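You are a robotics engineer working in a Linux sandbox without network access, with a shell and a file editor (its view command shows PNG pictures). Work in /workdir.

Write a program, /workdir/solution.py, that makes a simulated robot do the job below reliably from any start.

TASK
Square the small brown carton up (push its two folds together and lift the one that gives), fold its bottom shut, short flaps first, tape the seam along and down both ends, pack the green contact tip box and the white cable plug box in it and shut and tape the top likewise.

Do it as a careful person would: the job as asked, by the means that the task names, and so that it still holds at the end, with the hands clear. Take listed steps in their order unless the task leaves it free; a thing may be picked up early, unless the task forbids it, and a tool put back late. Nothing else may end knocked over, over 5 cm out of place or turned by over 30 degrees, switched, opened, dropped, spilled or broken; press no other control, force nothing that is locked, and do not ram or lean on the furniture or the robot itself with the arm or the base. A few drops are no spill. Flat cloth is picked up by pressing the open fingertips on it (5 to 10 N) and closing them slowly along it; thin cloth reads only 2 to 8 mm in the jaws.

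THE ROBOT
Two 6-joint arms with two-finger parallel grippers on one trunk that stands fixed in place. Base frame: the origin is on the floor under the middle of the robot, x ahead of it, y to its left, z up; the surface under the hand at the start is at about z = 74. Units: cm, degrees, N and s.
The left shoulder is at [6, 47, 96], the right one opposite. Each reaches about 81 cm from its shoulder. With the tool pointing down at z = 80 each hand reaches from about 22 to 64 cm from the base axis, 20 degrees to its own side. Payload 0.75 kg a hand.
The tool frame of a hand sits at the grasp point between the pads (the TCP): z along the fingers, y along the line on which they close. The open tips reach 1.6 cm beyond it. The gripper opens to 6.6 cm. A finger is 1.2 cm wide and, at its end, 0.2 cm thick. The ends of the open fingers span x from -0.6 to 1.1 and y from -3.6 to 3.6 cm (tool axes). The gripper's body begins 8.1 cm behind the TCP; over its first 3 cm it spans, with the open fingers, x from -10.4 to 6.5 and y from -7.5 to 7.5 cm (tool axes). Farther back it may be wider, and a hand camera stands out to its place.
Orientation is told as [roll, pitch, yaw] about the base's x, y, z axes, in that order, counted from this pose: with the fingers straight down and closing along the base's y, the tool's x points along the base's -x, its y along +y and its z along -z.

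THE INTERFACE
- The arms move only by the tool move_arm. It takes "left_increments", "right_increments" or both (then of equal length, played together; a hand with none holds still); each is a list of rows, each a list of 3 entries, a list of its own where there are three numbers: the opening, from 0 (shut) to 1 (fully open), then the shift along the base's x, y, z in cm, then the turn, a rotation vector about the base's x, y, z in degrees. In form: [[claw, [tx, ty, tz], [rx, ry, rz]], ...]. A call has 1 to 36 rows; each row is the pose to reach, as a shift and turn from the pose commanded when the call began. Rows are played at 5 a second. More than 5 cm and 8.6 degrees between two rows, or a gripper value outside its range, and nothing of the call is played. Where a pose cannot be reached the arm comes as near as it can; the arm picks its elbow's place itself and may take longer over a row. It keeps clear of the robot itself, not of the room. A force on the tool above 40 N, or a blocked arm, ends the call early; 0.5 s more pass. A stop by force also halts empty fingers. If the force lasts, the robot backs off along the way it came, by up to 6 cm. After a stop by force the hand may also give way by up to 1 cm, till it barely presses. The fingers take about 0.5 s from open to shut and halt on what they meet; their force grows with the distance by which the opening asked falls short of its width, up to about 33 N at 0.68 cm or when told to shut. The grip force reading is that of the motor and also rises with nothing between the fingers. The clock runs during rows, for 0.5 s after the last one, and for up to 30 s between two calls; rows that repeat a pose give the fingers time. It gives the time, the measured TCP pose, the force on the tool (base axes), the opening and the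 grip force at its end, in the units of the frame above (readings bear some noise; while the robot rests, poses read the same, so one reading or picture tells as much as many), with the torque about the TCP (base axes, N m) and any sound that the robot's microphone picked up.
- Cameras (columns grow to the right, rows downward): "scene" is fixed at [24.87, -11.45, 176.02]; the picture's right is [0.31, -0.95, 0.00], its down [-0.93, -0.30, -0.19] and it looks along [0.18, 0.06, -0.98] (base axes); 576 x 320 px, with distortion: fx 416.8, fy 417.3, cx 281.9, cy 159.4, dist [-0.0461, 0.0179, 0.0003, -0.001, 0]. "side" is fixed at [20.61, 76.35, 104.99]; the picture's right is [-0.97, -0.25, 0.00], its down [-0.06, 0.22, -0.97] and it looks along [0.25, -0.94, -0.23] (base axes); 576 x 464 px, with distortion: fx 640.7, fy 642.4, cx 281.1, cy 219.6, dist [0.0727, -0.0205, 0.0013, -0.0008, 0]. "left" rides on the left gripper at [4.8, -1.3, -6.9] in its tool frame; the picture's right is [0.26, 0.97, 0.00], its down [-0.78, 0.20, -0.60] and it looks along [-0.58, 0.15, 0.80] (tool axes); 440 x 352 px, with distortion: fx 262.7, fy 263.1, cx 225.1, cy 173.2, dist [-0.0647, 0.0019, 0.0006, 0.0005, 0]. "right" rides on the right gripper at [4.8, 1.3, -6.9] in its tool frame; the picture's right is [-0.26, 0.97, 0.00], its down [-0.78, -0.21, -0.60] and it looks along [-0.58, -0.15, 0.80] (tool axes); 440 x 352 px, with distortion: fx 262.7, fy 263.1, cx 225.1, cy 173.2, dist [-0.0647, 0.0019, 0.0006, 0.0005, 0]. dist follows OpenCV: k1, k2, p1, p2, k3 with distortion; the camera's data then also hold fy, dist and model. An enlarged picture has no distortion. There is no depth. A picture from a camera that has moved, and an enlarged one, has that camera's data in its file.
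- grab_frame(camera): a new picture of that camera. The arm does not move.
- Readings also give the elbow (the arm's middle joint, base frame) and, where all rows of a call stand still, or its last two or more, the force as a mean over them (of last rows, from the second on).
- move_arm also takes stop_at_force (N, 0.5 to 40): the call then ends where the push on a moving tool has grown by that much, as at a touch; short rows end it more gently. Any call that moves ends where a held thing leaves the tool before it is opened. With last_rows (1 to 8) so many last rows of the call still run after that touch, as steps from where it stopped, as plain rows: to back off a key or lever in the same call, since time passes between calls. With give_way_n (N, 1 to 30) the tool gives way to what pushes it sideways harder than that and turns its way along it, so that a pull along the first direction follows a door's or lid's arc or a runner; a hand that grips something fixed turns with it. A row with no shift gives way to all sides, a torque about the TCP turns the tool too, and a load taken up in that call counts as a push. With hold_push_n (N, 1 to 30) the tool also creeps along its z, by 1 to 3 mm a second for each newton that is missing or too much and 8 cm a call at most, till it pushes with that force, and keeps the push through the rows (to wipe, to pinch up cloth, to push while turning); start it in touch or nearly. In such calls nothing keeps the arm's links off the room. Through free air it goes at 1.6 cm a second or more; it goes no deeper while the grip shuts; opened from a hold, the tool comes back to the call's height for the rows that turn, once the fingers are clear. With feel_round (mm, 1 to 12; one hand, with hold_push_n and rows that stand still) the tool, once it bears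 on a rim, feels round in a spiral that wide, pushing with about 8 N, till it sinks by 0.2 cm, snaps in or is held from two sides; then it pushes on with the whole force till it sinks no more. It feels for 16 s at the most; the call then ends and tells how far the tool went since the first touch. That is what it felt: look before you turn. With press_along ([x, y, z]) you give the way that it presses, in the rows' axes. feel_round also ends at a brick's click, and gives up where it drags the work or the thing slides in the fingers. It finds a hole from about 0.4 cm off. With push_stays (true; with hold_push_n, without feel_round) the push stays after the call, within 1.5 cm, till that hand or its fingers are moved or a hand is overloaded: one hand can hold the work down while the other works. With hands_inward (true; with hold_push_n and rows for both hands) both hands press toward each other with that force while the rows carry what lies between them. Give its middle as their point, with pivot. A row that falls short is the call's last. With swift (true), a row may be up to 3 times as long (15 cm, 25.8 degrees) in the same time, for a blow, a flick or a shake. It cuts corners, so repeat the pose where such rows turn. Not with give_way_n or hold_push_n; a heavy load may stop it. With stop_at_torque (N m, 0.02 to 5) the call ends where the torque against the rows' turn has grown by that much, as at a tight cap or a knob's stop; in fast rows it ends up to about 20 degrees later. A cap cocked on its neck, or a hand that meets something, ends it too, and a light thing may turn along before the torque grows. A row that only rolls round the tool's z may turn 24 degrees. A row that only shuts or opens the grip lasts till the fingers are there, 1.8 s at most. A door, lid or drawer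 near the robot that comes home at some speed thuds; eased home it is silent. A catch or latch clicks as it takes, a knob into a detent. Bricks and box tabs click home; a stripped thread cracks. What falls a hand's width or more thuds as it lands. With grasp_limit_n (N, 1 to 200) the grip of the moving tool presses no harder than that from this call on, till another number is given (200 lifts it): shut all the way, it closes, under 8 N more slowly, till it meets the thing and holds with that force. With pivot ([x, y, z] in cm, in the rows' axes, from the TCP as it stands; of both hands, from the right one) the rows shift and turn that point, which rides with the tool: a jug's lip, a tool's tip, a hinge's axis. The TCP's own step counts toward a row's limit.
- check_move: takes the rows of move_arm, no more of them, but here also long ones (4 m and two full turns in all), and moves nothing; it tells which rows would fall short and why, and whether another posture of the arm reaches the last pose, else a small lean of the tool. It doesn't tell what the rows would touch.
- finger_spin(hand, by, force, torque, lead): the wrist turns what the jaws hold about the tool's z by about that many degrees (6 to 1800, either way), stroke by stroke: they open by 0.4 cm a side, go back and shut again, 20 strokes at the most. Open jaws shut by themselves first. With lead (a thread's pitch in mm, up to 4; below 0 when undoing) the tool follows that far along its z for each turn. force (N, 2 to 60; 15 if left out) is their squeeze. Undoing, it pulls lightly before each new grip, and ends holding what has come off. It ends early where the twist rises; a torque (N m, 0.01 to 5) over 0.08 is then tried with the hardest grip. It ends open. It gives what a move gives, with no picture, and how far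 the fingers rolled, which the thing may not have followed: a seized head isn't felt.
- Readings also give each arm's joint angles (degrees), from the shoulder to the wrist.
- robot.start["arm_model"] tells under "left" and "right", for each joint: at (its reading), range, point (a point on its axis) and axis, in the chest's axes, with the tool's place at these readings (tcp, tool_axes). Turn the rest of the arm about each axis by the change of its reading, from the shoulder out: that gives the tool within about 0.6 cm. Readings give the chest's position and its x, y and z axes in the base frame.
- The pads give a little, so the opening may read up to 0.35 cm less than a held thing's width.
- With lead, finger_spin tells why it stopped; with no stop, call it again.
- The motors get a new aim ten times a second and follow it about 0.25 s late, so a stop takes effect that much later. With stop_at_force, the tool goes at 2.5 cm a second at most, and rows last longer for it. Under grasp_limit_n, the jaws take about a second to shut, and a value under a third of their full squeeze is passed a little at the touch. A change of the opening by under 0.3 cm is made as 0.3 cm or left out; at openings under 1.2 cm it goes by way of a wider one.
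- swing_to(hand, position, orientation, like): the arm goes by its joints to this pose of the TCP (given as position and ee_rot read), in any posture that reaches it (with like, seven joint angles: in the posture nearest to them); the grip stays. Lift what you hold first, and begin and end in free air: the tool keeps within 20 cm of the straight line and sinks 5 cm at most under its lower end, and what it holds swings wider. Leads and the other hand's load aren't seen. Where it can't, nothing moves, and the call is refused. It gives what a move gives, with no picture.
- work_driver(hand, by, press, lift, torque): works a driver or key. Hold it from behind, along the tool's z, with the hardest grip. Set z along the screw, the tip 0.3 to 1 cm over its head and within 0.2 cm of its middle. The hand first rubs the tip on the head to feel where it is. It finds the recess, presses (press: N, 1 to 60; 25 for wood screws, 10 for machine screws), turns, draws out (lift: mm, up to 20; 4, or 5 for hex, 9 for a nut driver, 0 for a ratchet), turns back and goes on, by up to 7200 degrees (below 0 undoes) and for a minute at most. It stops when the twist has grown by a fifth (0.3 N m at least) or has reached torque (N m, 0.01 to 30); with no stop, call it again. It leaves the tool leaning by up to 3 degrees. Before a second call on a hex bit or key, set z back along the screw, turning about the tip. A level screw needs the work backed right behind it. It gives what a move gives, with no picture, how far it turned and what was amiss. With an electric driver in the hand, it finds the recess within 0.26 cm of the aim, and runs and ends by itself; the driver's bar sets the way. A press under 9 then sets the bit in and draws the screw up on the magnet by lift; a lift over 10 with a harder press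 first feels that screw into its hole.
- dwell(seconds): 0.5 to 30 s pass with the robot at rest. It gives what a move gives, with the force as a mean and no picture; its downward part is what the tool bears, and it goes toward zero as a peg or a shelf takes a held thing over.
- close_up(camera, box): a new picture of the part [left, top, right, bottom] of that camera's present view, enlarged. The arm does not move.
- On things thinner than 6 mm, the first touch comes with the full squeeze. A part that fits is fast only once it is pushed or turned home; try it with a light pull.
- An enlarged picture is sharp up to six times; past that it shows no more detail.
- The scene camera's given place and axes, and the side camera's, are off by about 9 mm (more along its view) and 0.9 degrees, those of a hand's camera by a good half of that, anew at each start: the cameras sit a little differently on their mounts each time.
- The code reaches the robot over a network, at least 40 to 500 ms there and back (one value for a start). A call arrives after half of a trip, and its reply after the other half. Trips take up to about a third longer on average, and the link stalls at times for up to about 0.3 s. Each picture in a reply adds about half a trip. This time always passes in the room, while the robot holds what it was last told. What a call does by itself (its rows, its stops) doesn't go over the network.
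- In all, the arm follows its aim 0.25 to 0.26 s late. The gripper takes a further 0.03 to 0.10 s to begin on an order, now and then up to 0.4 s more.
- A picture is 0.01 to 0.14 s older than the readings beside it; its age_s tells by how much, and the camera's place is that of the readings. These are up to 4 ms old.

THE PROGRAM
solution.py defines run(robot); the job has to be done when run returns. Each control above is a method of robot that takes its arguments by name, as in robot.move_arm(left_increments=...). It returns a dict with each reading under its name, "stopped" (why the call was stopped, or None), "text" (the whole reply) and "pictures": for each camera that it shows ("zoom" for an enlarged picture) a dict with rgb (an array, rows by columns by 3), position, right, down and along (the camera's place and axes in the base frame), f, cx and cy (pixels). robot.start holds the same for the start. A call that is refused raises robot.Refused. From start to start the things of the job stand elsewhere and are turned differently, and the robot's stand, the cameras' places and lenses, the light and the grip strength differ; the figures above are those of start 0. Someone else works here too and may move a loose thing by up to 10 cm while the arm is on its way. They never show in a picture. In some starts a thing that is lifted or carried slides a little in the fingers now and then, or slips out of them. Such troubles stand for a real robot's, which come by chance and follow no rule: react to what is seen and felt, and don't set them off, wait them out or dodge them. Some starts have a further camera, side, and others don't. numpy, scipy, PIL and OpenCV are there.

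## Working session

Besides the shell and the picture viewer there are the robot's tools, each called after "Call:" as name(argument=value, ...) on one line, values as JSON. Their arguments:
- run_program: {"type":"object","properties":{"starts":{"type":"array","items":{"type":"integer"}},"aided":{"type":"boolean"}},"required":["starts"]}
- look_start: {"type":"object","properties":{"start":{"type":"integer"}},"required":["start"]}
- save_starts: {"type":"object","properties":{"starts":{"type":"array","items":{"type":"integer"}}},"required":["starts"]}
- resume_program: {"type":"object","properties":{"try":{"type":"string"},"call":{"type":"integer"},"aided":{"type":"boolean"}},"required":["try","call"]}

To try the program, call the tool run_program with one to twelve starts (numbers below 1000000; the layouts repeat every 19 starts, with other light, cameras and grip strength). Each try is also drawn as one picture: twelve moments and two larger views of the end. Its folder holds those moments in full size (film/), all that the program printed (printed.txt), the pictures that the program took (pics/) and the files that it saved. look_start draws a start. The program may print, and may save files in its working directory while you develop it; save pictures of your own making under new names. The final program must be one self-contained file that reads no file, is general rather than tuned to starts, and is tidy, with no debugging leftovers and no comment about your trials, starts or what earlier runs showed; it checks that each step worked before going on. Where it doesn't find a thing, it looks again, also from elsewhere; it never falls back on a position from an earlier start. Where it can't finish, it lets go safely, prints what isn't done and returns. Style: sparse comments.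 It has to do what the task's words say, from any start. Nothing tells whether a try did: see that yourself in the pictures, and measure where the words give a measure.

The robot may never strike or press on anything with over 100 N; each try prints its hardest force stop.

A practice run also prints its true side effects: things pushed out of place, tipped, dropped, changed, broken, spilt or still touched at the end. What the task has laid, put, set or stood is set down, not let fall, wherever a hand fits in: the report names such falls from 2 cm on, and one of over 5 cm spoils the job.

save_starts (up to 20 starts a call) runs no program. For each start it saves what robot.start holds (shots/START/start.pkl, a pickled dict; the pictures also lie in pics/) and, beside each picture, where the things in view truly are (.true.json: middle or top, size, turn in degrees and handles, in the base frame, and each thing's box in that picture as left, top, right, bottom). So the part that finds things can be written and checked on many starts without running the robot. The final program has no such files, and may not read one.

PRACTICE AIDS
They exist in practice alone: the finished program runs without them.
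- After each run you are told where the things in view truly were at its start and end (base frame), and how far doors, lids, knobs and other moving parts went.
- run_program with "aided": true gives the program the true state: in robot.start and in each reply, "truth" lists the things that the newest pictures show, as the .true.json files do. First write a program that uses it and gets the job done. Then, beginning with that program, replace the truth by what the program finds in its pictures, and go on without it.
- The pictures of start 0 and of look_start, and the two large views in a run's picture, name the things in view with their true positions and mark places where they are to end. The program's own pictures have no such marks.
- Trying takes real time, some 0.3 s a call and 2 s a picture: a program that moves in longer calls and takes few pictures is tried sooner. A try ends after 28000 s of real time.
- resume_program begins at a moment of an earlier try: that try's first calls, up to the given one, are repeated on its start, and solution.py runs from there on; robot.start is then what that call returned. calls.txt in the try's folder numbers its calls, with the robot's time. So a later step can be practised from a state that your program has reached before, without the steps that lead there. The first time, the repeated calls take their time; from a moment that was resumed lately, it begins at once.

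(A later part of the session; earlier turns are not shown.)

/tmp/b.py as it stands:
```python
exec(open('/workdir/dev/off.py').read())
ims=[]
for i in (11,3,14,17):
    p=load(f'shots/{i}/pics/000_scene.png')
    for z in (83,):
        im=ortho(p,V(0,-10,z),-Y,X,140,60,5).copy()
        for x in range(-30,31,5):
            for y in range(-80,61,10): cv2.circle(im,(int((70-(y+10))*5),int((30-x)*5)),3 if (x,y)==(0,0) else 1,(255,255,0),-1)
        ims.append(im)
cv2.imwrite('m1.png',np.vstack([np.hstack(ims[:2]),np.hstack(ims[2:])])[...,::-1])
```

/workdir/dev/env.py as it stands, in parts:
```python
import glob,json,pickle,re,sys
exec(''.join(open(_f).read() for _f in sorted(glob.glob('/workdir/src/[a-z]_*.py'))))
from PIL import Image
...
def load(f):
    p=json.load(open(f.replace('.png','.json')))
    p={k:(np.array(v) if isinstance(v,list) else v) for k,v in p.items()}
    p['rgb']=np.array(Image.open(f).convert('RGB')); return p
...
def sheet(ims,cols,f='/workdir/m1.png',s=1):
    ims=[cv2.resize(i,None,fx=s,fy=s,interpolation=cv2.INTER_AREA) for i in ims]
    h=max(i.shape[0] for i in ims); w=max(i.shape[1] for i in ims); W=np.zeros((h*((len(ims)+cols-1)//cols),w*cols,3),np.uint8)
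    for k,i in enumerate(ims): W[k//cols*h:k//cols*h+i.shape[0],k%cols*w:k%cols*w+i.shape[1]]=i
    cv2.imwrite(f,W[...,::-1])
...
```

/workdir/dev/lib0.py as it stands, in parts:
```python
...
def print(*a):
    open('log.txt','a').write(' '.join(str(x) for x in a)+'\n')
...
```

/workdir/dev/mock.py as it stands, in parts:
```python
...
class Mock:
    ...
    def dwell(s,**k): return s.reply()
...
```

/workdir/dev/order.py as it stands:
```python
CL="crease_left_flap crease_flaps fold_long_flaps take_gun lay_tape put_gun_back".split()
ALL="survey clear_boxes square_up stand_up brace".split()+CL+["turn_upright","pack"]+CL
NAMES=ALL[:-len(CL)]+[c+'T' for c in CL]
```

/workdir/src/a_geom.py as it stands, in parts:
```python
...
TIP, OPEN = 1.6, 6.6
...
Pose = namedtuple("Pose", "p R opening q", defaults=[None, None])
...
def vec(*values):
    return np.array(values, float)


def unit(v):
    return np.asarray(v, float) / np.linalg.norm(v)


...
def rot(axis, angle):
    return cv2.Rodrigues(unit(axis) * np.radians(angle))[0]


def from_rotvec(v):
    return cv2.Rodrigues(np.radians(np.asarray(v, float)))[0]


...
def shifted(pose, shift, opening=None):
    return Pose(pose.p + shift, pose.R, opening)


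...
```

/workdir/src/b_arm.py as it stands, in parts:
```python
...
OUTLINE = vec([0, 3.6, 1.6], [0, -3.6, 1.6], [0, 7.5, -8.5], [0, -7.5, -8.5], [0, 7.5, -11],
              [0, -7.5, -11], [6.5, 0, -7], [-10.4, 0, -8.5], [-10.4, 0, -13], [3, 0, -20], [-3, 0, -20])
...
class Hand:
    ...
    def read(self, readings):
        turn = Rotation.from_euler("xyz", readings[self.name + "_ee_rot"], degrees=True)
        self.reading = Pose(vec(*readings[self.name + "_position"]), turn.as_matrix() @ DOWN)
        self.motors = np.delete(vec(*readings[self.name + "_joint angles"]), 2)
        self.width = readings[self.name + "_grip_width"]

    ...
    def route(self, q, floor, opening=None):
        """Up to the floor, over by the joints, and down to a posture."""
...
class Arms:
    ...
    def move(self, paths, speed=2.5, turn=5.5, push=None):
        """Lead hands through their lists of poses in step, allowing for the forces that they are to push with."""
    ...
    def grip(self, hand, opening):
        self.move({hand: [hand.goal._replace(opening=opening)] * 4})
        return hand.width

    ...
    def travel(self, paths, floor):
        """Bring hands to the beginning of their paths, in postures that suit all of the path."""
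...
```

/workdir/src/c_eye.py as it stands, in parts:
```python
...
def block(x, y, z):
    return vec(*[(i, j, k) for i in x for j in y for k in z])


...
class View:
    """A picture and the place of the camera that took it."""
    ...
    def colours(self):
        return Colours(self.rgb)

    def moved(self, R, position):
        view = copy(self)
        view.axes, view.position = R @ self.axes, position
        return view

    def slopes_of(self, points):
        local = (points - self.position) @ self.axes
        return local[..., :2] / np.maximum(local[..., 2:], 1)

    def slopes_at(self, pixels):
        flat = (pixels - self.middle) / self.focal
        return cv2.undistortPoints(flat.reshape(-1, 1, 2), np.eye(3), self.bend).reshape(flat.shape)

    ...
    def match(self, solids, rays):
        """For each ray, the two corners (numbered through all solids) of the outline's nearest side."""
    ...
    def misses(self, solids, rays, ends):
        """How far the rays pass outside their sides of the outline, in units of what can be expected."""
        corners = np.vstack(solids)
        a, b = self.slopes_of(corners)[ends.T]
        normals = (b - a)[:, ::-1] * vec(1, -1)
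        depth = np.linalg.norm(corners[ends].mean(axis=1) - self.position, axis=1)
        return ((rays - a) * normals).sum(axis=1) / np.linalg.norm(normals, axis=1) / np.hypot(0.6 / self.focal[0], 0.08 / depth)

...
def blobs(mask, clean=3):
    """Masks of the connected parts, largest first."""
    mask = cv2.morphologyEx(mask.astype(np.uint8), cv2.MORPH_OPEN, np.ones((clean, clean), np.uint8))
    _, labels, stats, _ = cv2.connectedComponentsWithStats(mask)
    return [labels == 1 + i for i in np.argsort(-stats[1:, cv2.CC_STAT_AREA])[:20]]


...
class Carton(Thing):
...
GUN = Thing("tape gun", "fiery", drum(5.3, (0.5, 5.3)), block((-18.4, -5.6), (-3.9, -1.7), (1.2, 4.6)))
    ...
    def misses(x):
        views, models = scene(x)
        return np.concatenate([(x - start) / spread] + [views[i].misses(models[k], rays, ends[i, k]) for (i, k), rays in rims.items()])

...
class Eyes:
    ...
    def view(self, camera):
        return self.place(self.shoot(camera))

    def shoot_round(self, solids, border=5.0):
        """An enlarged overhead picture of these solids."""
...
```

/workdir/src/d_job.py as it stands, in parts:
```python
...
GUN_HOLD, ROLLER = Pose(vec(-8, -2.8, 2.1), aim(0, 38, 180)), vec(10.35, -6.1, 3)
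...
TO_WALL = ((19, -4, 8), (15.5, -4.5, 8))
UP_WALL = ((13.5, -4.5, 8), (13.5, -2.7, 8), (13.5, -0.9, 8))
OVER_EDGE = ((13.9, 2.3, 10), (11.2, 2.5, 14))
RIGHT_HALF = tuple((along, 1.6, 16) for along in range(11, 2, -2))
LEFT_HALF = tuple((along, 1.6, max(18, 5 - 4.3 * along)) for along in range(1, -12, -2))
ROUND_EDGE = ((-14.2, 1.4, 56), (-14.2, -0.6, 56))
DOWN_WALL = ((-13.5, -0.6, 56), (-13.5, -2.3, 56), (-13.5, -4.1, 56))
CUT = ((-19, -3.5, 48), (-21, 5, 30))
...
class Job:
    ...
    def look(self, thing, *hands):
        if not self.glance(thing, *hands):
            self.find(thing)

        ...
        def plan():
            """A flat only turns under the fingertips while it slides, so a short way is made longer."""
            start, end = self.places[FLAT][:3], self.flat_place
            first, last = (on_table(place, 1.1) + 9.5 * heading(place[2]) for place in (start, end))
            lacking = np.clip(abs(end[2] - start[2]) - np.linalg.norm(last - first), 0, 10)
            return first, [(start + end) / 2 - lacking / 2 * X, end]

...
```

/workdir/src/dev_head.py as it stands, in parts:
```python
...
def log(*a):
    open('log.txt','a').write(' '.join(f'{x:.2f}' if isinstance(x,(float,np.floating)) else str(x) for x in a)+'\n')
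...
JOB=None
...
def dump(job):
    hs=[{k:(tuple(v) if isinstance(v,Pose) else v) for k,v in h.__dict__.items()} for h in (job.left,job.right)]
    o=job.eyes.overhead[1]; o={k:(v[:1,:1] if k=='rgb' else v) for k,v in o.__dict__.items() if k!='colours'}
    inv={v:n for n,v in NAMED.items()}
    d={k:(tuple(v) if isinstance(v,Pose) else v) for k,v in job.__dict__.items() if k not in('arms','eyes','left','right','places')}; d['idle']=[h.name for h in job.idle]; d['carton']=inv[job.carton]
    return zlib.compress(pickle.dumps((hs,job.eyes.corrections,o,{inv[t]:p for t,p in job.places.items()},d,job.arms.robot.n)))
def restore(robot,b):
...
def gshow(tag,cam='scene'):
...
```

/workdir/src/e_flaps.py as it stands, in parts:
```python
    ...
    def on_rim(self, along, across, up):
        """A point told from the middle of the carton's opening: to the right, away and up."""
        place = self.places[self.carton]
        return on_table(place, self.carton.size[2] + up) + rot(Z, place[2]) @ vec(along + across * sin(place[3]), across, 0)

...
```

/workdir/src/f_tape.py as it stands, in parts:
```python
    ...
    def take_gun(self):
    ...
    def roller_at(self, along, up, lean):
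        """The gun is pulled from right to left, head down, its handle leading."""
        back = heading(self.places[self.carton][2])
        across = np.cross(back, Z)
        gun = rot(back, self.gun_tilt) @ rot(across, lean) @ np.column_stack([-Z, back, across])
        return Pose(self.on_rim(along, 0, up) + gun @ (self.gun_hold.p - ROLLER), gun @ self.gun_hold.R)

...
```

```bash
cd /workdir && for s in 1 4 7; do echo == $s; sed -n '296,310p' runs/092_start$s/calls.txt | cut -c1-250; done; cat dev/mont.py
```

```text
== 1
296 492.0 s move_arm
297 492.1 s grab_frame
298 493.7 s move_arm
299 494.8 s dwell
300 495.1 s close_up
301 503.4 s move_arm
302 510.2 s move_arm
303 510.2 s close_up
304 518.2 s move_arm
305 522.8 s move_arm
306 523.5 s move_arm
307 524.4 s swing_to
308 526.0 s move_arm
309 526.1 s grab_frame
310 527.1 s move_arm
== 4
== 7
296 595.5 s move_arm
297 597.6 s move_arm
298 598.1 s grab_frame
299 600.2 s move_arm
300 601.5 s dwell
301 601.9 s close_up
302 607.0 s move_arm
303 607.4 s close_up
304 615.8 s move_arm
305 620.1 s move_arm
import sys
from PIL import Image, ImageDraw
def mont(files,out,cols=3,scale=1.0):
    ims=[Image.open(f).convert('RGB') for f in files]
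    ims=[i.resize((int(i.width*scale),int(i.height*scale)),Image.LANCZOS) for i in ims]
    w=max(i.width for i in ims);h=max(i.height for i in ims)
    rows=(len(ims)+cols-1)//cols
    W=Image.new('RGB',(w*cols,h*rows))
    d=ImageDraw.Draw(W)
    for k,i in enumerate(ims):
        W.paste(i,((k%cols)*w,(k//cols)*h))
        d.text(((k%cols)*w+3,(k//cols)*h+3),files[k].split('/')[-1],fill=(255,255,0))
    W.save(out)
if __name__=='__main__':
    mont(sys.argv[4:],sys.argv[1],int(sys.argv[2]),float(sys.argv[3]))
```

```bash
cd /workdir && ls runs/092_start1/pics | grep png | tail -12; ls runs/092_start7/pics | grep png | tail -5; ls runs/092_start4/pics | grep png | tail -5; ls runs/092_start7/film runs/092_start4/film; python3 dev/mont.py m1.png 3 0.9 runs/092_start1/pics/330_zoom.png runs/092_start1/pics/337_scene.png runs/092_start1/film/10_531s.png $(ls runs/092_start7/pics/*png | tail -1) $(ls runs/092_start7/film/* | tail -2)
```

```text
315_scene.png
316_zoom.png
319_right.png
324_scene.png
327_zoom.png
330_zoom.png
337_scene.png
341_scene.png
343_scene.png
345_scene.png
347_scene.png
349_scene.png
319_zoom.png
322_right.png
326_scene.png
329_zoom.png
331_zoom.png
311_scene.png
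312_zoom.png
314_right.png
317_scene.png
320_zoom.png
runs/092_start4/film:
00_0s.png
01_69s.png
02_149s.png
03_207s.png
04_256s.png
05_336s.png
06_397s.png
07_428s.png
08_469s.png
09_495s.png
10_520s.png
11_546s.png

runs/092_start7/film:
00_0s.png
01_72s.png
02_155s.png
03_236s.png
04_293s.png
05_374s.png
06_422s.png
07_476s.png
08_520s.png
09_548s.png
10_572s.png
11_620s.png
```

View /workdir/m1.png

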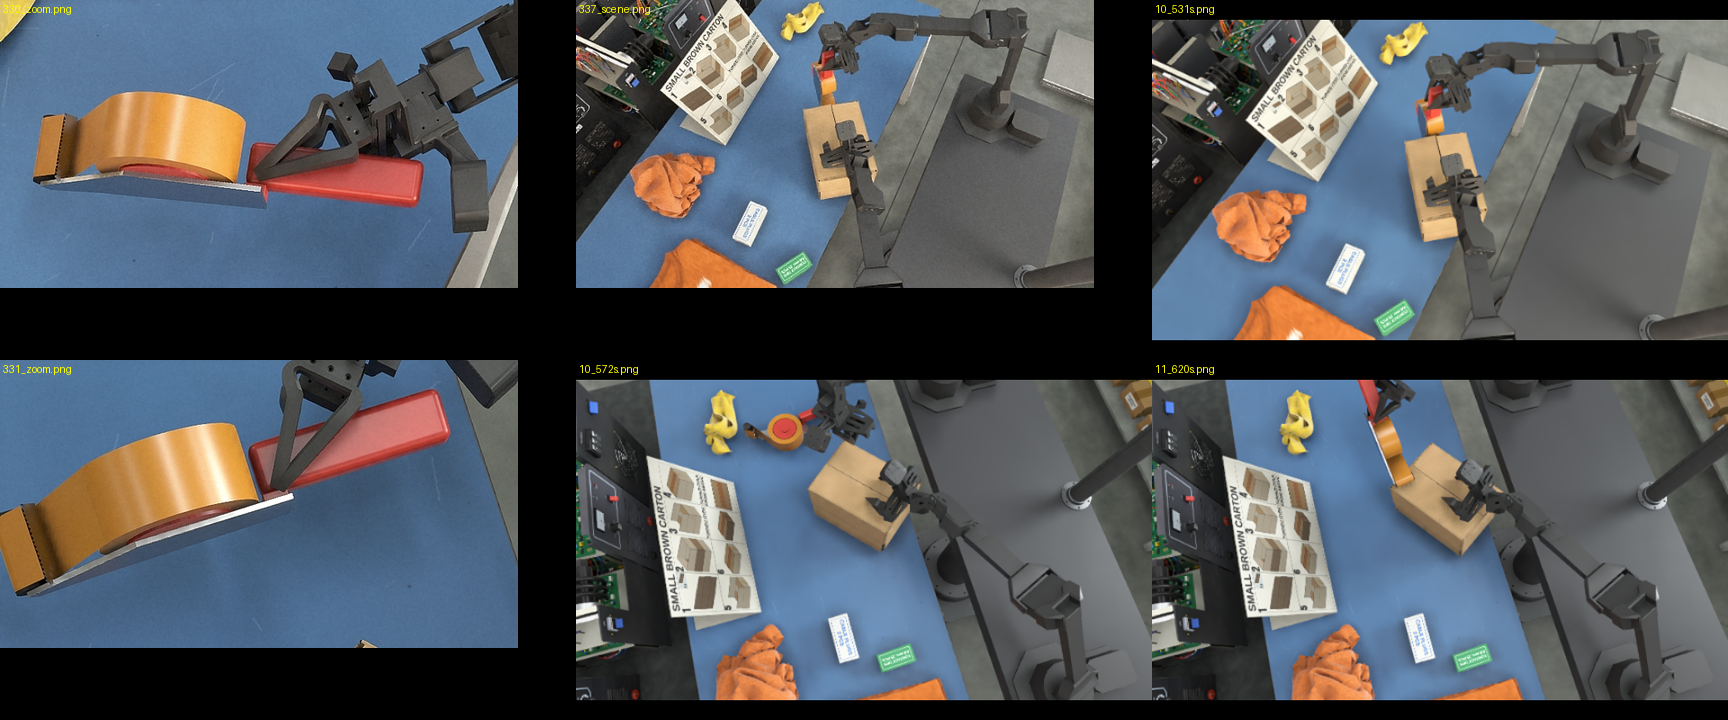

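```bash
cd /workdir && cat dev/env.py; cat > /tmp/gr.py <<'E'
import glob,sys
exec(''.join(open(f).read() for f in sorted(glob.glob('/workdir/src/[a-z]_*.py'))+['/workdir/src/dev_head.py']))
class R: 
    start={}; Refused=Exception
for s,hold in ((4,None),(1,(15.7,-.5,0,.2)),(7,(2.3,-3.9,.3,.1))):
    j=restore(R,open(f'/workdir/runs/092_start{s}/state_take_gun.bin','rb').read()); h=j.right
    show=Pose(vec(j.work_place[0]+3,-46,89),rot(X,65)@GUN_HOLD.R)
    def rep(route):
        for i,p in enumerate(route):
            G=p.R@GUN_HOLD.R.T; pts=np.vstack([p.p+(c-GUN_HOLD.p)@G.T for c in (*GUN.solids,ROLLER[None]+vec([0,0,2.5],[0,0,-2.5]))])
            loc=(pts-j.on_rim(0,0,0))@rot(Z,j.places[j.carton][2]); gap=np.maximum(np.maximum(abs(loc[:,0])-12.35,abs(loc[:,1])-8.85),loc[:,2]).min()
            if i%3==0: print(i,p.p.round(),'g in gun',(G.T@-Z).round(2),'low',pts[:,2].min().round(),'gap',gap.round(1))
    q=h.plan([show])[1]; print('start',s,h.q,q)
    if hold is None: rep(h.route(q,80)); continue
    h.q=q; x=hold; j.gun_hold=Pose(GUN_HOLD.p+vec(x[2],0,x[3]),from_rotvec((0,x[0],x[1])).T@GUN_HOLD.R); j.gun_tilt=6 if s==1 else 3
    path=[j.roller_at(*st) for st in TO_WALL+UP_WALL+OVER_EDGE+RIGHT_HALF+LEFT_HALF+ROUND_EDGE+DOWN_WALL+CUT]
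    q=h.plan(path)[1]; print(q); rep(h.route(q,84)[::2])
E
python3 /tmp/gr.py
```

```text
import glob,json,pickle,re,sys
exec(''.join(open(_f).read() for _f in sorted(glob.glob('/workdir/src/[a-z]_*.py'))))
from PIL import Image
np.set_printoptions(precision=2, suppress=True, linewidth=200)
def load(f):
    p=json.load(open(f.replace('.png','.json')))
    p={k:(np.array(v) if isinstance(v,list) else v) for k,v in p.items()}
    p['rgb']=np.array(Image.open(f).convert('RGB')); return p
def tr(i):
    T={}
    for f in glob.glob(f'/workdir/shots/{i%19}/pics/000_*.true.json'):
        t=json.load(open(f)); t=t if isinstance(t,list) else t['things']
        for x in t: T[x['name']]=x
    return T
def draw(view,solids,col=(255,255,0),im=None):
    im=view.rgb.copy() if im is None else im
    for c in solids: cv2.polylines(im,[cv2.convexHull((view.project(c)*16).astype(np.int32))],True,col,1,cv2.LINE_AA,4)
    return im
def sheet(ims,cols,f='/workdir/m1.png',s=1):
    ims=[cv2.resize(i,None,fx=s,fy=s,interpolation=cv2.INTER_AREA) for i in ims]
    h=max(i.shape[0] for i in ims); w=max(i.shape[1] for i in ims); W=np.zeros((h*((len(ims)+cols-1)//cols),w*cols,3),np.uint8)
    for k,i in enumerate(ims): W[k//cols*h:k//cols*h+i.shape[0],k%cols*w:k%cols*w+i.shape[1]]=i
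    cv2.imwrite(f,W[...,::-1])
S0=pickle.load(open('/workdir/shots/0/start.pkl','rb')); HL,HR=Hand('left',S0),Hand('right',S0)
def flat(T):
    "front wall centre and yaw of the flat carton from truth"
    n='small brown carton'
    if n in T: return vec(*T[n]['centre'][:2],T[n]['yaw'])
    ax=[T[k]['axis'] for k in (n+' back bottom flap',) if k in T]+[[-T[k]['axis'][1],T[k]['axis'][0]] for k in (n+' back wall',) if k in T]
    yaw=bearing(np.mean([a[:2] for a in ax],0)); return vec(*(vec(*T[n+' back wall']['centre'])-17*heading(yaw))[:2],yaw)
start 4 [-38.79  34.72 113.14  89.5   21.8   59.75] [-29.24  17.23 137.94  91.93  67.59 100.4 ]
0 [ 48. -71.  80.] g in gun [ 0.  0. -1.] low 78.0 gap 30.0
3 [ 47. -65.  83.] g in gun [-0.01 -0.23 -0.97] low 81.0 gap 26.4
6 [ 46. -57.  84.] g in gun [-0.01 -0.55 -0.84] low 81.0 gap 20.3
9 [ 43. -50.  87.] g in gun [ 0.   -0.79 -0.61] low 83.0 gap 14.5
12 [ 42. -46.  89.] g in gun [-0.   -0.91 -0.42] low 85.0 gap 11.4
start 1 [  -6.62   30.79  122.74 -152.32   12.55  -19.65] [-22.5   25.   121.44  93.97  63.84 109.77]
[ 14.98  17.48  74.33  17.38  48.09 -38.39]
0 [ 50. -46.  89.] g in gun [-0.   -0.91 -0.42] low 86.0 gap 13.1
3 [ 52. -41.  91.] g in gun [-0.33 -0.32 -0.89] low 86.0 gap 2.9
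6 [ 54. -37.  93.] g in gun [-0.09  0.43 -0.9 ] low 89.0 gap -2.1
9 [ 57. -34. 102.] g in gun [ 0.58  0.66 -0.47] low 90.0 gap -0.3
12 [ 60. -29. 104.] g in gun [ 0.97  0.12 -0.21] low 87.0 gap 1.3
start 7 [-11.61  28.34 129.07 134.53  18.71  26.42] [-29.24  17.18 137.97  91.92  67.58 100.43]
[ 13.07  -1.68 105.75  35.98  28.91 -59.82]
0 [ 42. -46.  89.] g in gun [-0.   -0.91 -0.42] low 86.0 gap 11.1
3 [ 44. -43.  91.] g in gun [-0.32 -0.33 -0.89] low 86.0 gap 2.8
6 [ 46. -40.  91.] g in gun [-0.12  0.39 -0.91] low 88.0 gap -2.1
9 [ 48. -37. 100.] g in gun [ 0.5   0.75 -0.45] low 89.0 gap -0.5
12 [ 51. -34. 104.] g in gun [ 0.95  0.29 -0.07] low 88.0 gap -0.9
15 [ 53. -30. 107.] g in gun [ 0.98 -0.21  0.01] low 88.0 gap 6.6
```

```bash
cd /workdir && cat > /tmp/extra.py <<'E'
def xshow():
    j=JOB; r=j.arms.robot; h=j.right
    j.gun_hold=Pose(GUN_HOLD.p,rot(Y,-7)@GUN_HOLD.R); j.gun_tilt=3
    def shots(tag):
        log('force',r.last.get('right_finger_force'),h.width)
        S={c:j.eyes.view(c) for c in ('left','right')}
        gshow(tag)
        pickle.dump(({c:{k:v for k,v in w.__dict__.items() if k!='colours'} for c,w in S.items()},tuple(h.at),r.truth,j.places[j.carton]),open(f'gun_{r.n}.pkl','wb'))
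    j.look(j.carton)
    shots('table')
    j.arms.move({h:shifted(h.goal,6*Z)}); shots('up')
    path=[j.roller_at(*s) for s in ((22,3,8),)+TO_WALL+UP_WALL+OVER_EDGE+RIGHT_HALF+LEFT_HALF+ROUND_EDGE+DOWN_WALL+CUT]
    j.arms.travel({h:path},95); shots('22,3')
    for s in ((17,2,8),(16,-1,8),(15.5,-4.5,8)):
        j.arms.move({h:j.roller_at(*s)}); shots(s)
    for s in ((22,3,8),(22,5,56)):
        j.arms.move({h:j.roller_at(*s)}); shots(s)
    j.arms.robot.dwell(seconds=10); shots('later')
E
dev/b.py 'xshow@092/4:take_gun' 'xshow@092/1:take_gun' 'xshow@092/7:take_gun'
```

```text
resume 092_start4 292
resume 092_start1 299
resume 092_start7 300
```

Call:
resume_program(try="092_start4", call=292, aided=true)

```text
start 4: the program ran to its end; ended at 549 s after 9 calls; force stops 0; side effects: sp carton back bottom is still touched; sp carton front bottom is still touched; picture: runs/093_start4/film.png
truly, at the start (base frame, cm): small brown carton middle [42.5, -26.7, 74.2], turned -103.0 degrees; green contact tip box middle [38.2, 9.6, 75.7], turned 139.0 degrees; small brown carton inside top [38.2, -25.8, 82.8], turned -103.0 degrees; white cable plug box middle [54.9, 1.2, 76.2], turned -30.0 degrees; small brown carton back bottom flap middle [29.7, -41.3, 75.2], turned to 0.0 degrees (shut 90.0, open 0.0); small brown carton front bottom flap middle [33.4, -24.7, 74.2], turned to 0.0 degrees (shut 90.0, open 0.0); small brown carton left bottom flap middle [34.5, -21.4, 74.9], turned to 0.0 degrees (shut 90.0, open 0.0); small brown carton back wall middle [38.8, -43.3, 75.2], turned to 178.0 degrees (shut 90.0, open 0.0); small brown carton right bottom flap middle [29.3, -44.8, 74.5], turned to -0.0 degrees (shut 90.0, open 0.0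); small brown carton left wall middle [43.3, -23.3, 74.9], turned to 2.0 degrees (shut 90.0, open 0.0); small brown carton back top flap middle [48.0, -45.4, 75.2], turned to 0.0 degrees (shut 90.0, open 0.0); folded orange t-shirt middle [51.0, 36.6, 76.9], turned -89.0 degrees; small brown carton front top flap middle [51.7, -28.8, 74.2], turned to 0.0 degrees (shut 90.0, open 0.0); small brown carton left top flap middle [52.1, -25.3, 74.9], turned to 0.0 degrees (shut 90.0, open 0.0); folded orange t-shirt middle [51.6, 35.8, 74.9], turned -91.0 degrees
truly, at the end (base frame, cm): small brown carton middle [45.7, -9.3, 87.6], turned 135.0 degrees; green contact tip box middle [33.0, 16.5, 75.7], turned 140.0 degrees; small brown carton inside top [39.5, -15.4, 92.1], turned 135.0 degrees; white cable plug box middle [54.8, 13.6, 76.2], turned -89.0 degrees; small brown carton back bottom flap middle [35.9, -18.0, 92.8], turned to 88.5 degrees (shut 90.0, open 0.0); small brown carton right bottom flap middle [33.6, -9.6, 92.3], turned to 89.7 degrees (shut 90.0, open 0.0); small brown carton front bottom flap middle [42.6, -12.3, 92.9], turned to 88.0 degrees (shut 90.0, open 0.0); small brown carton left bottom flap middle [44.9, -20.6, 92.3], turned to 89.7 degrees (shut 90.0, open 0.0); small brown carton back wall middle [32.8, -21.0, 87.6], turned to 92.2 degrees (shut 90.0, open 0.0); small brown carton right wall middle [30.7, -6.5, 87.6], turned to 87.8 degrees (shut 90.0, open 0.0); small brown carton left wall middle [47.8, -23.8, 87.6], turned to 87.8 degrees (shut 90.0, open 0.0); small brown carton right top flap middle [30.7, -6.4, 78.6], turned to -0.0 degrees (shut 90.0, open 0.0); small brown carton back top flap middle [33.0, -20.9, 78.3],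 turned to 2.7 degrees (shut 90.0, open 0.0); small brown carton front top flap middle [45.7, -9.2, 78.3], turned to -0.4 degrees (shut 90.0, open 0.0); small brown carton left top flap middle [47.8, -23.8, 78.7], turned to 0.0 degrees (shut 90.0, open 0.0); red tape gun middle [41.9, -53.3, 76.7], turned 19.0 degrees
truly, parts that move: small brown carton back bottom flap turns from 90 (shut) to 0 (open) degrees: 0 at the start, -3.2 to 90.3 on the way, 88.5 at the end; small brown carton front bottom flap turns from 90 (shut) to 0 (open) degrees: 0 at the start, -0.5 to 90.3 on the way, 88 at the end; small brown carton left bottom flap turns from 90 (shut) to 0 (open) degrees: 0 at the start, 0 to 119.2 on the way, 89.7 at the end; small brown carton back wall turns from 90 (shut) to 0 (open) degrees: 178 at the start, 45 to 178 on the way, 92.2 at the end; small brown carton right bottom flap turns from 90 (shut) to 0 (open) degrees: -0 at the start, -0.8 to 117.4 on the way, 89.7 at the end; small brown carton left wall turns from 90 (shut) to 0 (open) degrees: 2 at the start, 2 to 135 on the way, 87.8 at the end; small brown carton back top flap turns from 90 (shut) to 0 (open) degrees: 0 at the start, -2.4 to 11.8 on the way, 2.7 at the end; small brown carton front top flap turns from 90 (shut) to 0 (open) degrees: 0 at the start, -9.4 to 3.1 on the way, -0.4 at the end
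```

```bash
cd /workdir && cat runs/093_start4/log.txt | cut -c1-230; cat runs/093_start4/calls.txt | tail -12; ls runs/093_start4/pics | grep png; python3 dev/mont.py m1.png 3 1 runs/093_start4/pics/*png
```

```text
  see 293 carto 1 [ 38.7 -15.6 -46.1   2.3  90.   90.   91.4] [-0.5 -0.3 -1.1]
force None 2.21
   296 table roller [ 61.4 -21.4 -15.9] dev [0. 0. 2.] e [ 0.1  0.  -0.2] w 2.21 c [ 39.1 -15.3 135. ]
force 20.90 2.18
   300 up roller [ 60.9 -21.5 -13.8] dev [-0. 12.  1.] e [-0.1  0.3 -0.6] w 2.18 c [ 39.1 -15.3 135. ]
  >> 301 stopped in row 7 (right hand): the held thing left the tool; the commanded pose is now the measured one
FAILED a thing slipped out of the fingers @ xshow>_travel2>travel>move>play
290 538.8 s grab_frame
291 540.7 s move_arm
292 542.1 s dwell
293 542.3 s close_up
294 542.9 s grab_frame
295 543.2 s grab_frame
296 543.6 s grab_frame
297 545.2 s move_arm
298 545.4 s grab_frame
299 545.8 s grab_frame
300 546.2 s grab_frame
301 548.8 s move_arm
337_zoom.png
338_left.png
339_right.png
340_scene.png
342_left.png
343_right.png
344_scene.png
```

View /workdir/m1.png

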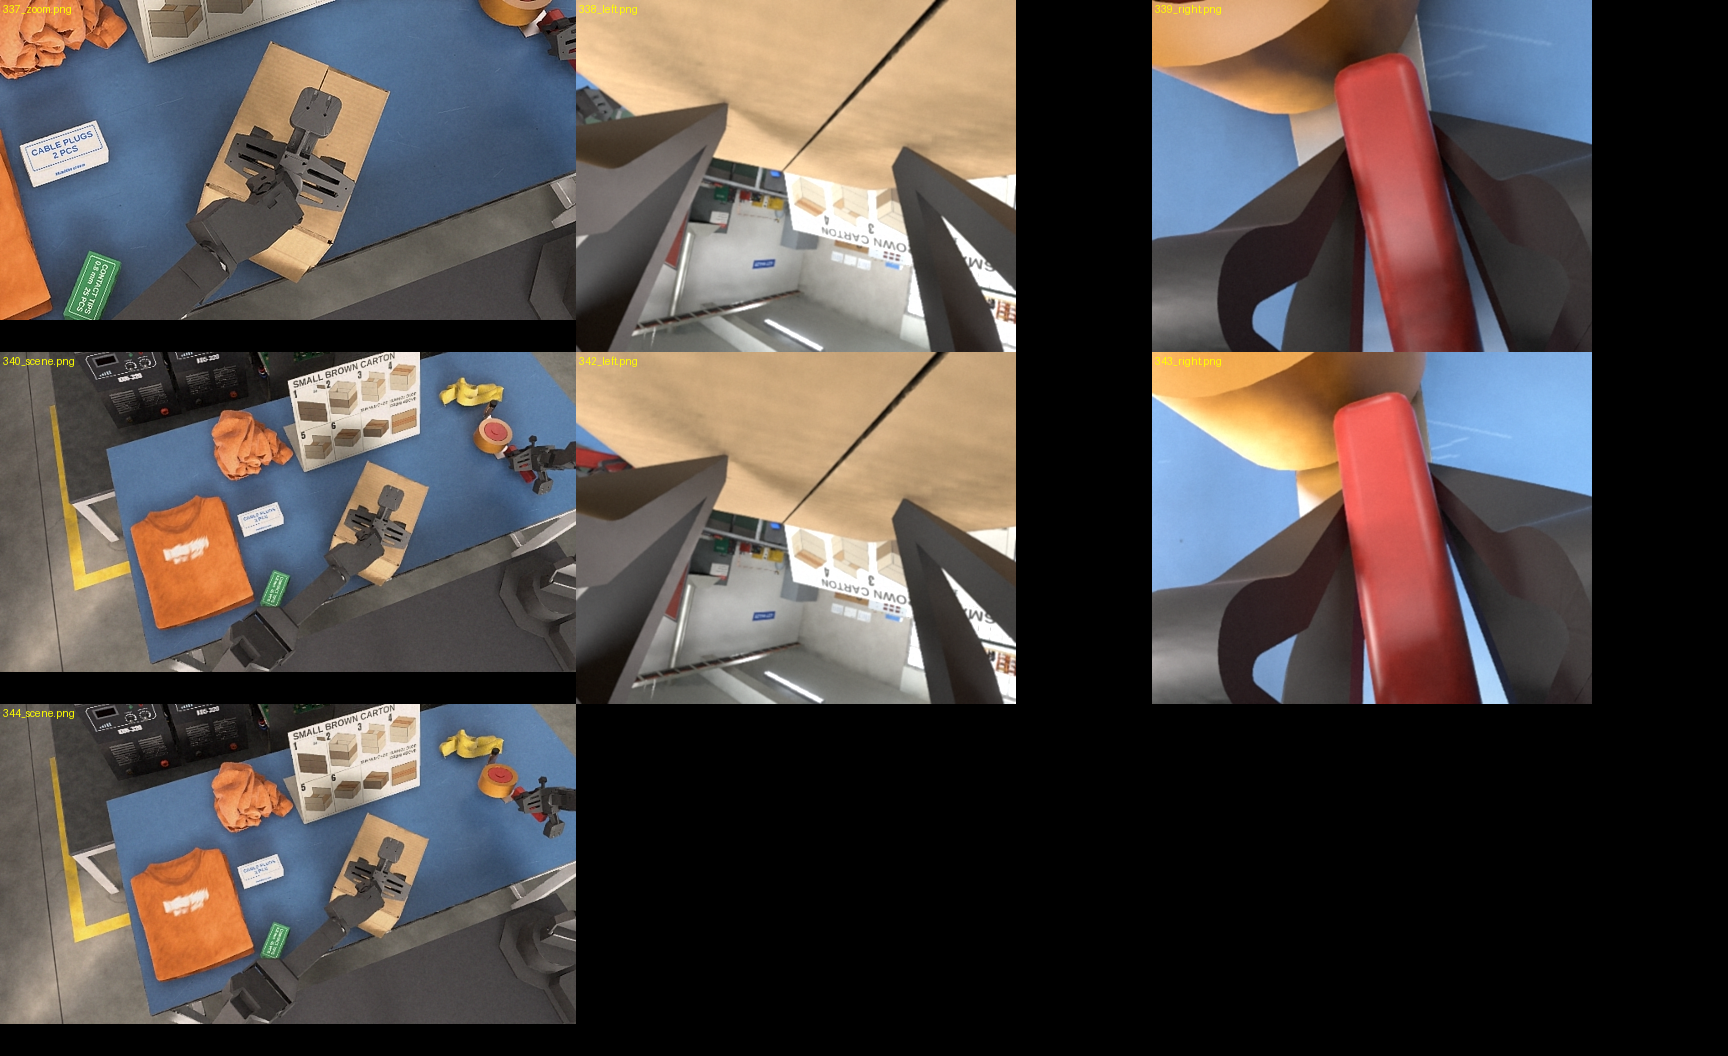

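```bash
cd /workdir && cat > /tmp/hf.py <<'E'
exec(open('/workdir/dev/env.py').read())
def things(t):
    if isinstance(t,dict): t=t.get('things',t)
    return {x['name']:x for x in t}
def rounded(low,high,r):
    out=[]
    for d in [unit(v) for v in block((-1,0,1),(-1,0,1),(-1,0,1)) if v.any()]:
        for c in block(*zip(vec(*low)+r,vec(*high)-r)):
            if ((c-(vec(*low)+high)/2)*d>=0).all(): out.append(c+r*d)
    return np.array(out)
HANDLE=rounded((-18.4,-3.9,1.2),(-5.6,-1.7,4.6),float(sys.argv[1]))
def hold(x): return Pose(GUN_HOLD.p+vec(x[2],0,x[3]),from_rotvec((x[4],x[0],x[1])).T@GUN_HOLD.R)
ims=[]
for f in sorted(glob.glob('/workdir/runs/*/gun_*.pkl')):
    S,at,truth,place=pickle.load(open(f,'rb')); v=View.__new__(View); v.__dict__.update(S['right']); at=Pose(*at)
    v=v.moved(at.R.T,(v.position-at.p)@at.R)
    m=blobs(v.colours.red,5)
    if not m: print(f,'none'); continue
    hull=np.zeros(m[0].shape,np.uint8); cv2.fillConvexPoly(hull,cv2.convexHull(cv2.findNonZero(m[0].astype(np.uint8))),1)
    line=cv2.findContours(hull,cv2.RETR_EXTERNAL,cv2.CHAIN_APPROX_NONE)[0][0][::8,0].astype(float)
    line=line[((line>3)&(line<vec(*v.size)-4)).all(axis=1)]; rays=v.slopes_at(line)
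    sol=lambda x:[(HANDLE-hold(x).p)@hold(x).R]
    x0=vec(6,0,0,0,0); sp=vec(8,2,1,.5,1); x=x0
    for _ in range(4):
        ends=v.match(sol(x),rays); r=least_squares(lambda x:np.r_[(x-x0)/sp,3*v.misses(sol(x),rays,ends)],x,loss='soft_l1'); x=r.x
    e=v.misses(sol(x),rays,ends); G=at.R@hold(x).R.T; H=at.p+G@(vec(-12.8,-2.8,3)-hold(x).p); g=things(truth)['red tape gun']; C=at.p+G@(vec(-3.45,-1.15,3.1)-hold(x).p)
    print(f[14:],x,np.sqrt(np.diag(np.linalg.inv(r.jac.T@r.jac))),'rms',e.std().round(2),'dH',((H-g['handles'][0])@G).round(1),'dC',((C-g['centre'])@G).round(1),'tilt',round(np.degrees(np.arccos(G[2,2])),1),g['tilt'])
    im=v.rgb.copy(); px=v.middle+v.focal*v.slopes_of(sol(x)[0]); cv2.polylines(im,[cv2.convexHull(px.astype(np.int32))],True,(255,255,0))
    for p in line: cv2.circle(im,tuple(p.astype(int)),1,(0,255,0))
    ims.append(im)
sheet(ims[-12:],4)
E
for r in 0.2 0.4 0.6; do python3 /tmp/hf.py $r; done
```

```text
093_start4/gun_296.pkl [14.26 -3.53  1.11 -1.07  4.56] [1.09 0.28 0.03 0.05 0.19] rms 0.9 dH [-2.  -0.2  1.9] dC [-1.6 -1.2 -0.1] tilt 14.9 0
093_start4/gun_300.pkl [50.58 -1.72  2.78 -1.21  4.67] [1.5  0.48 0.16 0.06 0.45] rms 1.21 dH [-3.8 -0.5  3.4] dC [-1.6 -1.1 -2.2] tilt 51.5 12
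093_start4/gun_296.pkl [13.78 -3.57  1.17 -1.29  4.56] [1.07 0.28 0.03 0.05 0.19] rms 0.87 dH [-2.1 -0.2  2.1] dC [-1.7 -1.2  0.2] tilt 14.4 0
093_start4/gun_300.pkl [51.32 -1.2   2.85 -1.25  4.17] [1.41 0.49 0.15 0.06 0.43] rms 1.21 dH [-3.9 -0.5  3.5] dC [-1.6 -1.1 -2.2] tilt 52.2 12
093_start4/gun_296.pkl [13.05 -3.62  1.21 -1.53  4.57] [1.03 0.26 0.03 0.05 0.18] rms 0.77 dH [-2.1 -0.2  2.3] dC [-1.7 -1.2  0.5] tilt 13.8 0
093_start4/gun_300.pkl [52.09 -1.15  2.97 -1.29  4.07] [1.29 0.48 0.14 0.05 0.4 ] rms 1.2 dH [-4.  -0.5  3.6] dC [-1.7 -1.1 -2.2] tilt 53.0 12
```

View /workdir/m1.png

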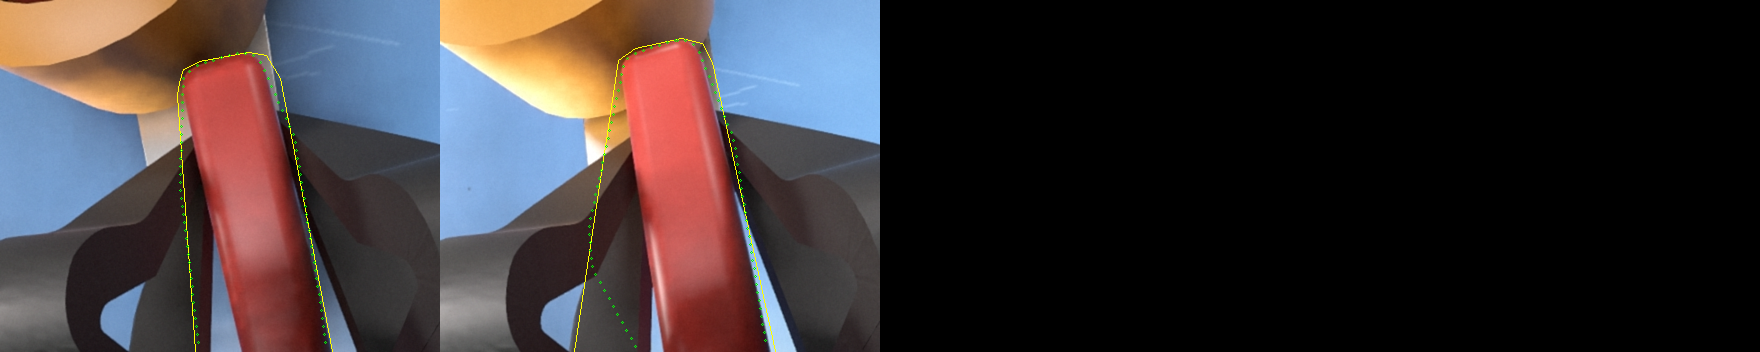

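```bash
cd /workdir && python3 - <<'E'
from PIL import Image; import numpy as np
for f in ('339','343'):
    a=np.array(Image.open(f'runs/093_start4/pics/{f}_right.png'))[...,:3]
    for y in (200,330): print(f,y,[tuple(int(c) for c in a[y,x]) for x in range(195,345,10)])
E
sed -i 's/m=blobs(v.colours.red,5)/m=blobs(v.colours.red\&(v.colours.light>70),5)/' /tmp/hf.py; for r in 0.2 0.6 0.4; do python3 /tmp/hf.py $r; done
```

```text
339 200 [(30, 22, 20), (45, 15, 16), (165, 55, 50), (184, 93, 93), (200, 113, 111), (199, 108, 107), (197, 106, 105), (192, 106, 102), (173, 73, 69), (121, 40, 36), (63, 38, 47), (25, 14, 13), (31, 32, 32), (53, 42, 41), (52, 37, 38)]
339 330 [(44, 42, 40), (48, 25, 26), (129, 152, 184), (132, 154, 184), (142, 144, 169), (131, 49, 46), (138, 73, 71), (138, 68, 65), (128, 58, 55), (118, 54, 53), (99, 36, 33), (86, 24, 20), (58, 15, 14), (40, 34, 51), (112, 131, 157)]
343 200 [(42, 29, 26), (164, 51, 45), (200, 81, 75), (205, 87, 80), (211, 89, 85), (207, 88, 83), (205, 88, 83), (202, 86, 81), (194, 96, 92), (150, 51, 46), (83, 76, 102), (35, 29, 42), (32, 30, 30), (59, 46, 46), (60, 43, 43)]
343 330 [(58, 54, 52), (63, 32, 40), (156, 194, 238), (162, 101, 96), (127, 42, 39), (117, 34, 29), (117, 35, 29), (108, 33, 29), (100, 31, 27), (100, 34, 29), (100, 32, 28), (82, 22, 19), (69, 21, 20), (91, 100, 118), (174, 213, 249)]
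093_start4/gun_296.pkl [-13.73  -1.16  -0.45   0.27   4.87] [0.86 0.15 0.02 0.03 0.18] rms 0.86 dH [-0.9 -0.4 -1.2] dC [-0.6 -0.9  1.3] tilt 14.4 0
093_start4/gun_300.pkl [-0.87 -3.27 -0.42  0.06  2.06] [1.15 0.26 0.03 0.04 0.21] rms 1.53 dH [-1.  -0.4 -1.3] dC [-0.6 -1.1  0.8] tilt 2.3 12
093_start4/gun_296.pkl [-14.61  -1.23  -0.48  -0.16   4.88] [0.85 0.15 0.02 0.03 0.17] rms 0.68 dH [-0.9 -0.4 -0.8] dC [-0.6 -0.9  1.8] tilt 15.3 0
093_start4/gun_300.pkl [-1.22 -3.25 -0.4  -0.35  2.03] [1.09 0.25 0.03 0.04 0.21] rms 1.49 dH [-1.1 -0.4 -0.9] dC [-0.6 -1.1  1.2] tilt 2.3 12
093_start4/gun_296.pkl [-13.92  -1.18  -0.45   0.06   4.87] [0.86 0.15 0.02 0.03 0.18] rms 0.77 dH [-0.9 -0.4 -1. ] dC [-0.6 -0.9  1.5] tilt 14.6 0
093_start4/gun_300.pkl [-0.87 -3.27 -0.4  -0.14  2.06] [1.14 0.26 0.03 0.04 0.21] rms 1.51 dH [-1.  -0.4 -1.1] dC [-0.6 -1.1  1. ] tilt 2.3 12
```

View /workdir/m1.png

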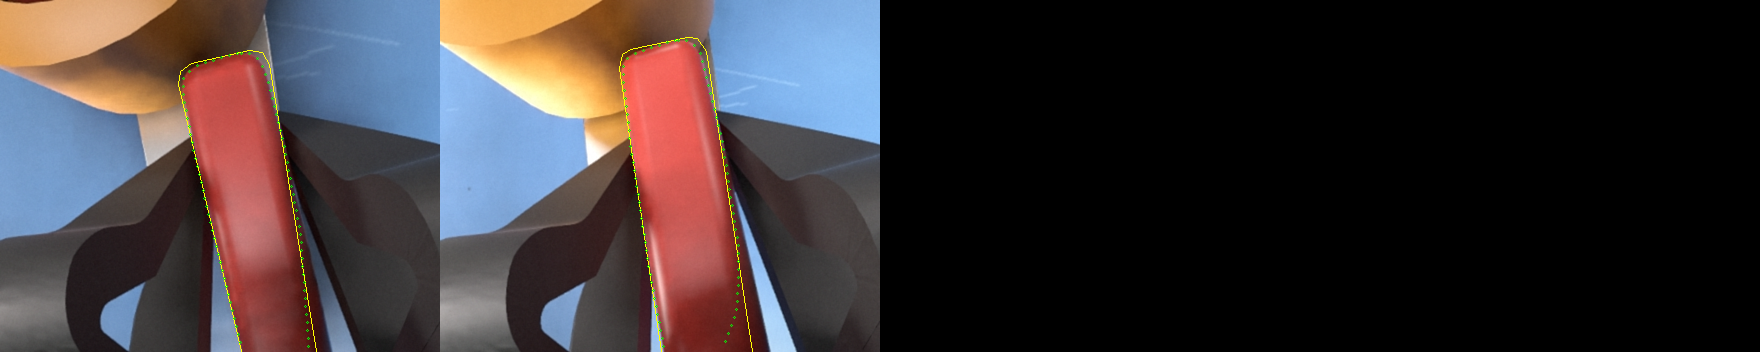

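```bash
cd /workdir && cat > /tmp/extra.py <<'E'
def xshow():
    j=JOB; r=j.arms.robot; h=j.right
    j.gun_hold=Pose(GUN_HOLD.p,rot(Y,-9)@GUN_HOLD.R); j.gun_tilt=3
    def shots(tag):
        log('force',r.last.get('right_finger_force'),h.width)
        S={'right':j.eyes.view('right')}
        S['zoom']=j.eyes.place(j.eyes.shoot_round([h.at.p+(c-j.gun_hold.p)@j.gun_hold.R@h.at.R.T for c in GUN.solids],8))
        gshow(tag)
        pickle.dump(({c:{k:v for k,v in w.__dict__.items() if k!='colours'} for c,w in S.items()},tuple(h.at),r.truth,j.places[j.carton]),open(f'gun_{r.n}.pkl','wb'))
    j.look(j.carton)
    path=[j.roller_at(*s) for s in ((22,3,8),)+TO_WALL+UP_WALL+OVER_EDGE+RIGHT_HALF+LEFT_HALF+ROUND_EDGE+DOWN_WALL+CUT]
    for _ in range(3):
        try:
            shots('table')
            j.arms.move({h:shifted(h.goal,6*Z)}); shots('up')
            j.arms.travel({h:path},95); shots('22,3'); break
        except Slipped:
            log('slipped',h.width); h.load,h.outline=None,OUTLINE; j.idle.append(h); j.arms.grip(h,OPEN); j.take_gun()
    for s in ((21,-2,-20),(19,-4,8),(22,3,8),(22,5,56)):
        j.arms.move({h:j.roller_at(*s)}); shots(s)
    j.arms.robot.dwell(seconds=10); shots('later')
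E
dev/b.py 'xshow@092/4:take_gun' 'xshow@092/1:take_gun' 'xshow@092/7:take_gun'
```

```text
resume 092_start4 292
resume 092_start1 299
resume 092_start7 300
```

Call:
resume_program(try="092_start4", call=292, aided=true)

```text
start 4: the program ran to its end; ended at 645 s after 62 calls; force stops 0; side effects: sp carton back bottom is still touched; sp carton front bottom is still touched; sp gun is still touched; picture: runs/094_start4/film.png
truly, at the start (base frame, cm): small brown carton middle [42.5, -26.7, 74.2], turned -103.0 degrees; green contact tip box middle [38.2, 9.6, 75.7], turned 139.0 degrees; small brown carton inside top [38.2, -25.8, 82.8], turned -103.0 degrees; white cable plug box middle [54.9, 1.2, 76.2], turned -30.0 degrees; small brown carton back bottom flap middle [29.7, -41.3, 75.2], turned to 0.0 degrees (shut 90.0, open 0.0); small brown carton front bottom flap middle [33.4, -24.7, 74.2], turned to 0.0 degrees (shut 90.0, open 0.0); small brown carton left bottom flap middle [34.5, -21.4, 74.9], turned to 0.0 degrees (shut 90.0, open 0.0); small brown carton back wall middle [38.8, -43.3, 75.2], turned to 178.0 degrees (shut 90.0, open 0.0); small brown carton right bottom flap middle [29.3, -44.8, 74.5], turned to -0.0 degrees (shut 90.0, open 0.0); small brown carton left wall middle [43.3, -23.3, 74.9], turned to 2.0 degrees (shut 90.0, open 0.0); small brown carton back top flap middle [48.0, -45.4, 75.2], turned to 0.0 degrees (shut 90.0, open 0.0); folded orange t-shirt middle [51.0, 36.6, 76.9], turned -89.0 degrees; small brown carton front top flap middle [51.7, -28.8, 74.2], turned to 0.0 degrees (shut 90.0, open 0.0); small brown carton left top flap middle [52.1, -25.3, 74.9], turned to 0.0 degrees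 (shut 90.0, open 0.0); folded orange t-shirt middle [51.6, 35.8, 74.9], turned -91.0 degrees
truly, at the end (base frame, cm): small brown carton middle [45.7, -9.2, 87.6], turned 135.0 degrees; green contact tip box middle [33.0, 16.5, 75.7], turned 140.0 degrees; small brown carton inside top [39.5, -15.3, 92.1], turned 135.0 degrees; white cable plug box middle [54.8, 13.6, 76.2], turned -89.0 degrees; small brown carton back bottom flap middle [35.9, -18.0, 93.7], turned to 76.9 degrees (shut 90.0, open 0.0); small brown carton right bottom flap middle [33.7, -9.6, 92.4], turned to 89.4 degrees (shut 90.0, open 0.0); small brown carton front bottom flap middle [42.7, -12.2, 93.5], turned to 79.2 degrees (shut 90.0, open 0.0); red tape gun middle [47.5, -24.8, 109.0], turned -42.0 degrees; small brown carton left bottom flap middle [44.9, -20.6, 92.4], turned to 89.5 degrees (shut 90.0, open 0.0); small brown carton back wall middle [32.9, -21.0, 87.6], turned to 92.3 degrees (shut 90.0, open 0.0); small brown carton right wall middle [30.7, -6.4, 87.6], turned to 87.7 degrees (shut 90.0, open 0.0); small brown carton right top flap middle [30.7, -6.4, 78.7], turned to -0.0 degrees (shut 90.0, open 0.0); small brown carton back top flap middle [33.0, -20.8, 78.3], turned to 2.2 degrees (shut 90.0, open 0.0); small brown carton front top flap middle [45.7, -9.2, 78.3], turned to -0.1 degrees (shut 90.0, open 0.0); carton leaflet middle [76.7, -25.8, 87.3], turned -89.0 degrees
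truly, parts that move: small brown carton back bottom flap turns from 90 (shut) to 0 (open) degrees: 0 at the start, 0 to 90.3 on the way, 76.9 at the end; small brown carton front bottom flap turns from 90 (shut) to 0 (open) degrees: 0 at the start, 0 to 90.3 on the way, 79.2 at the end; small brown carton left bottom flap turns from 90 (shut) to 0 (open) degrees: 0 at the start, 0 to 90 on the way, 89.5 at the end; small brown carton back wall turns from 90 (shut) to 0 (open) degrees: 178 at the start, 92.2 to 178 on the way, 92.3 at the end; small brown carton right bottom flap turns from 90 (shut) to 0 (open) degrees: -0 at the start, -0 to 90 on the way, 89.4 at the end; small brown carton left wall turns from 90 (shut) to 0 (open) degrees: 2 at the start, 2 to 87.8 on the way, 87.8 at the end; small brown carton back top flap turns from 90 (shut) to 0 (open) degrees: 0 at the start, 0 to 3.9 on the way, 2.2 at the end; small brown carton front top flap turns from 90 (shut) to 0 (open) degrees: 0 at the start, -1.5 to 0 on the way, -0.1 at the end
```

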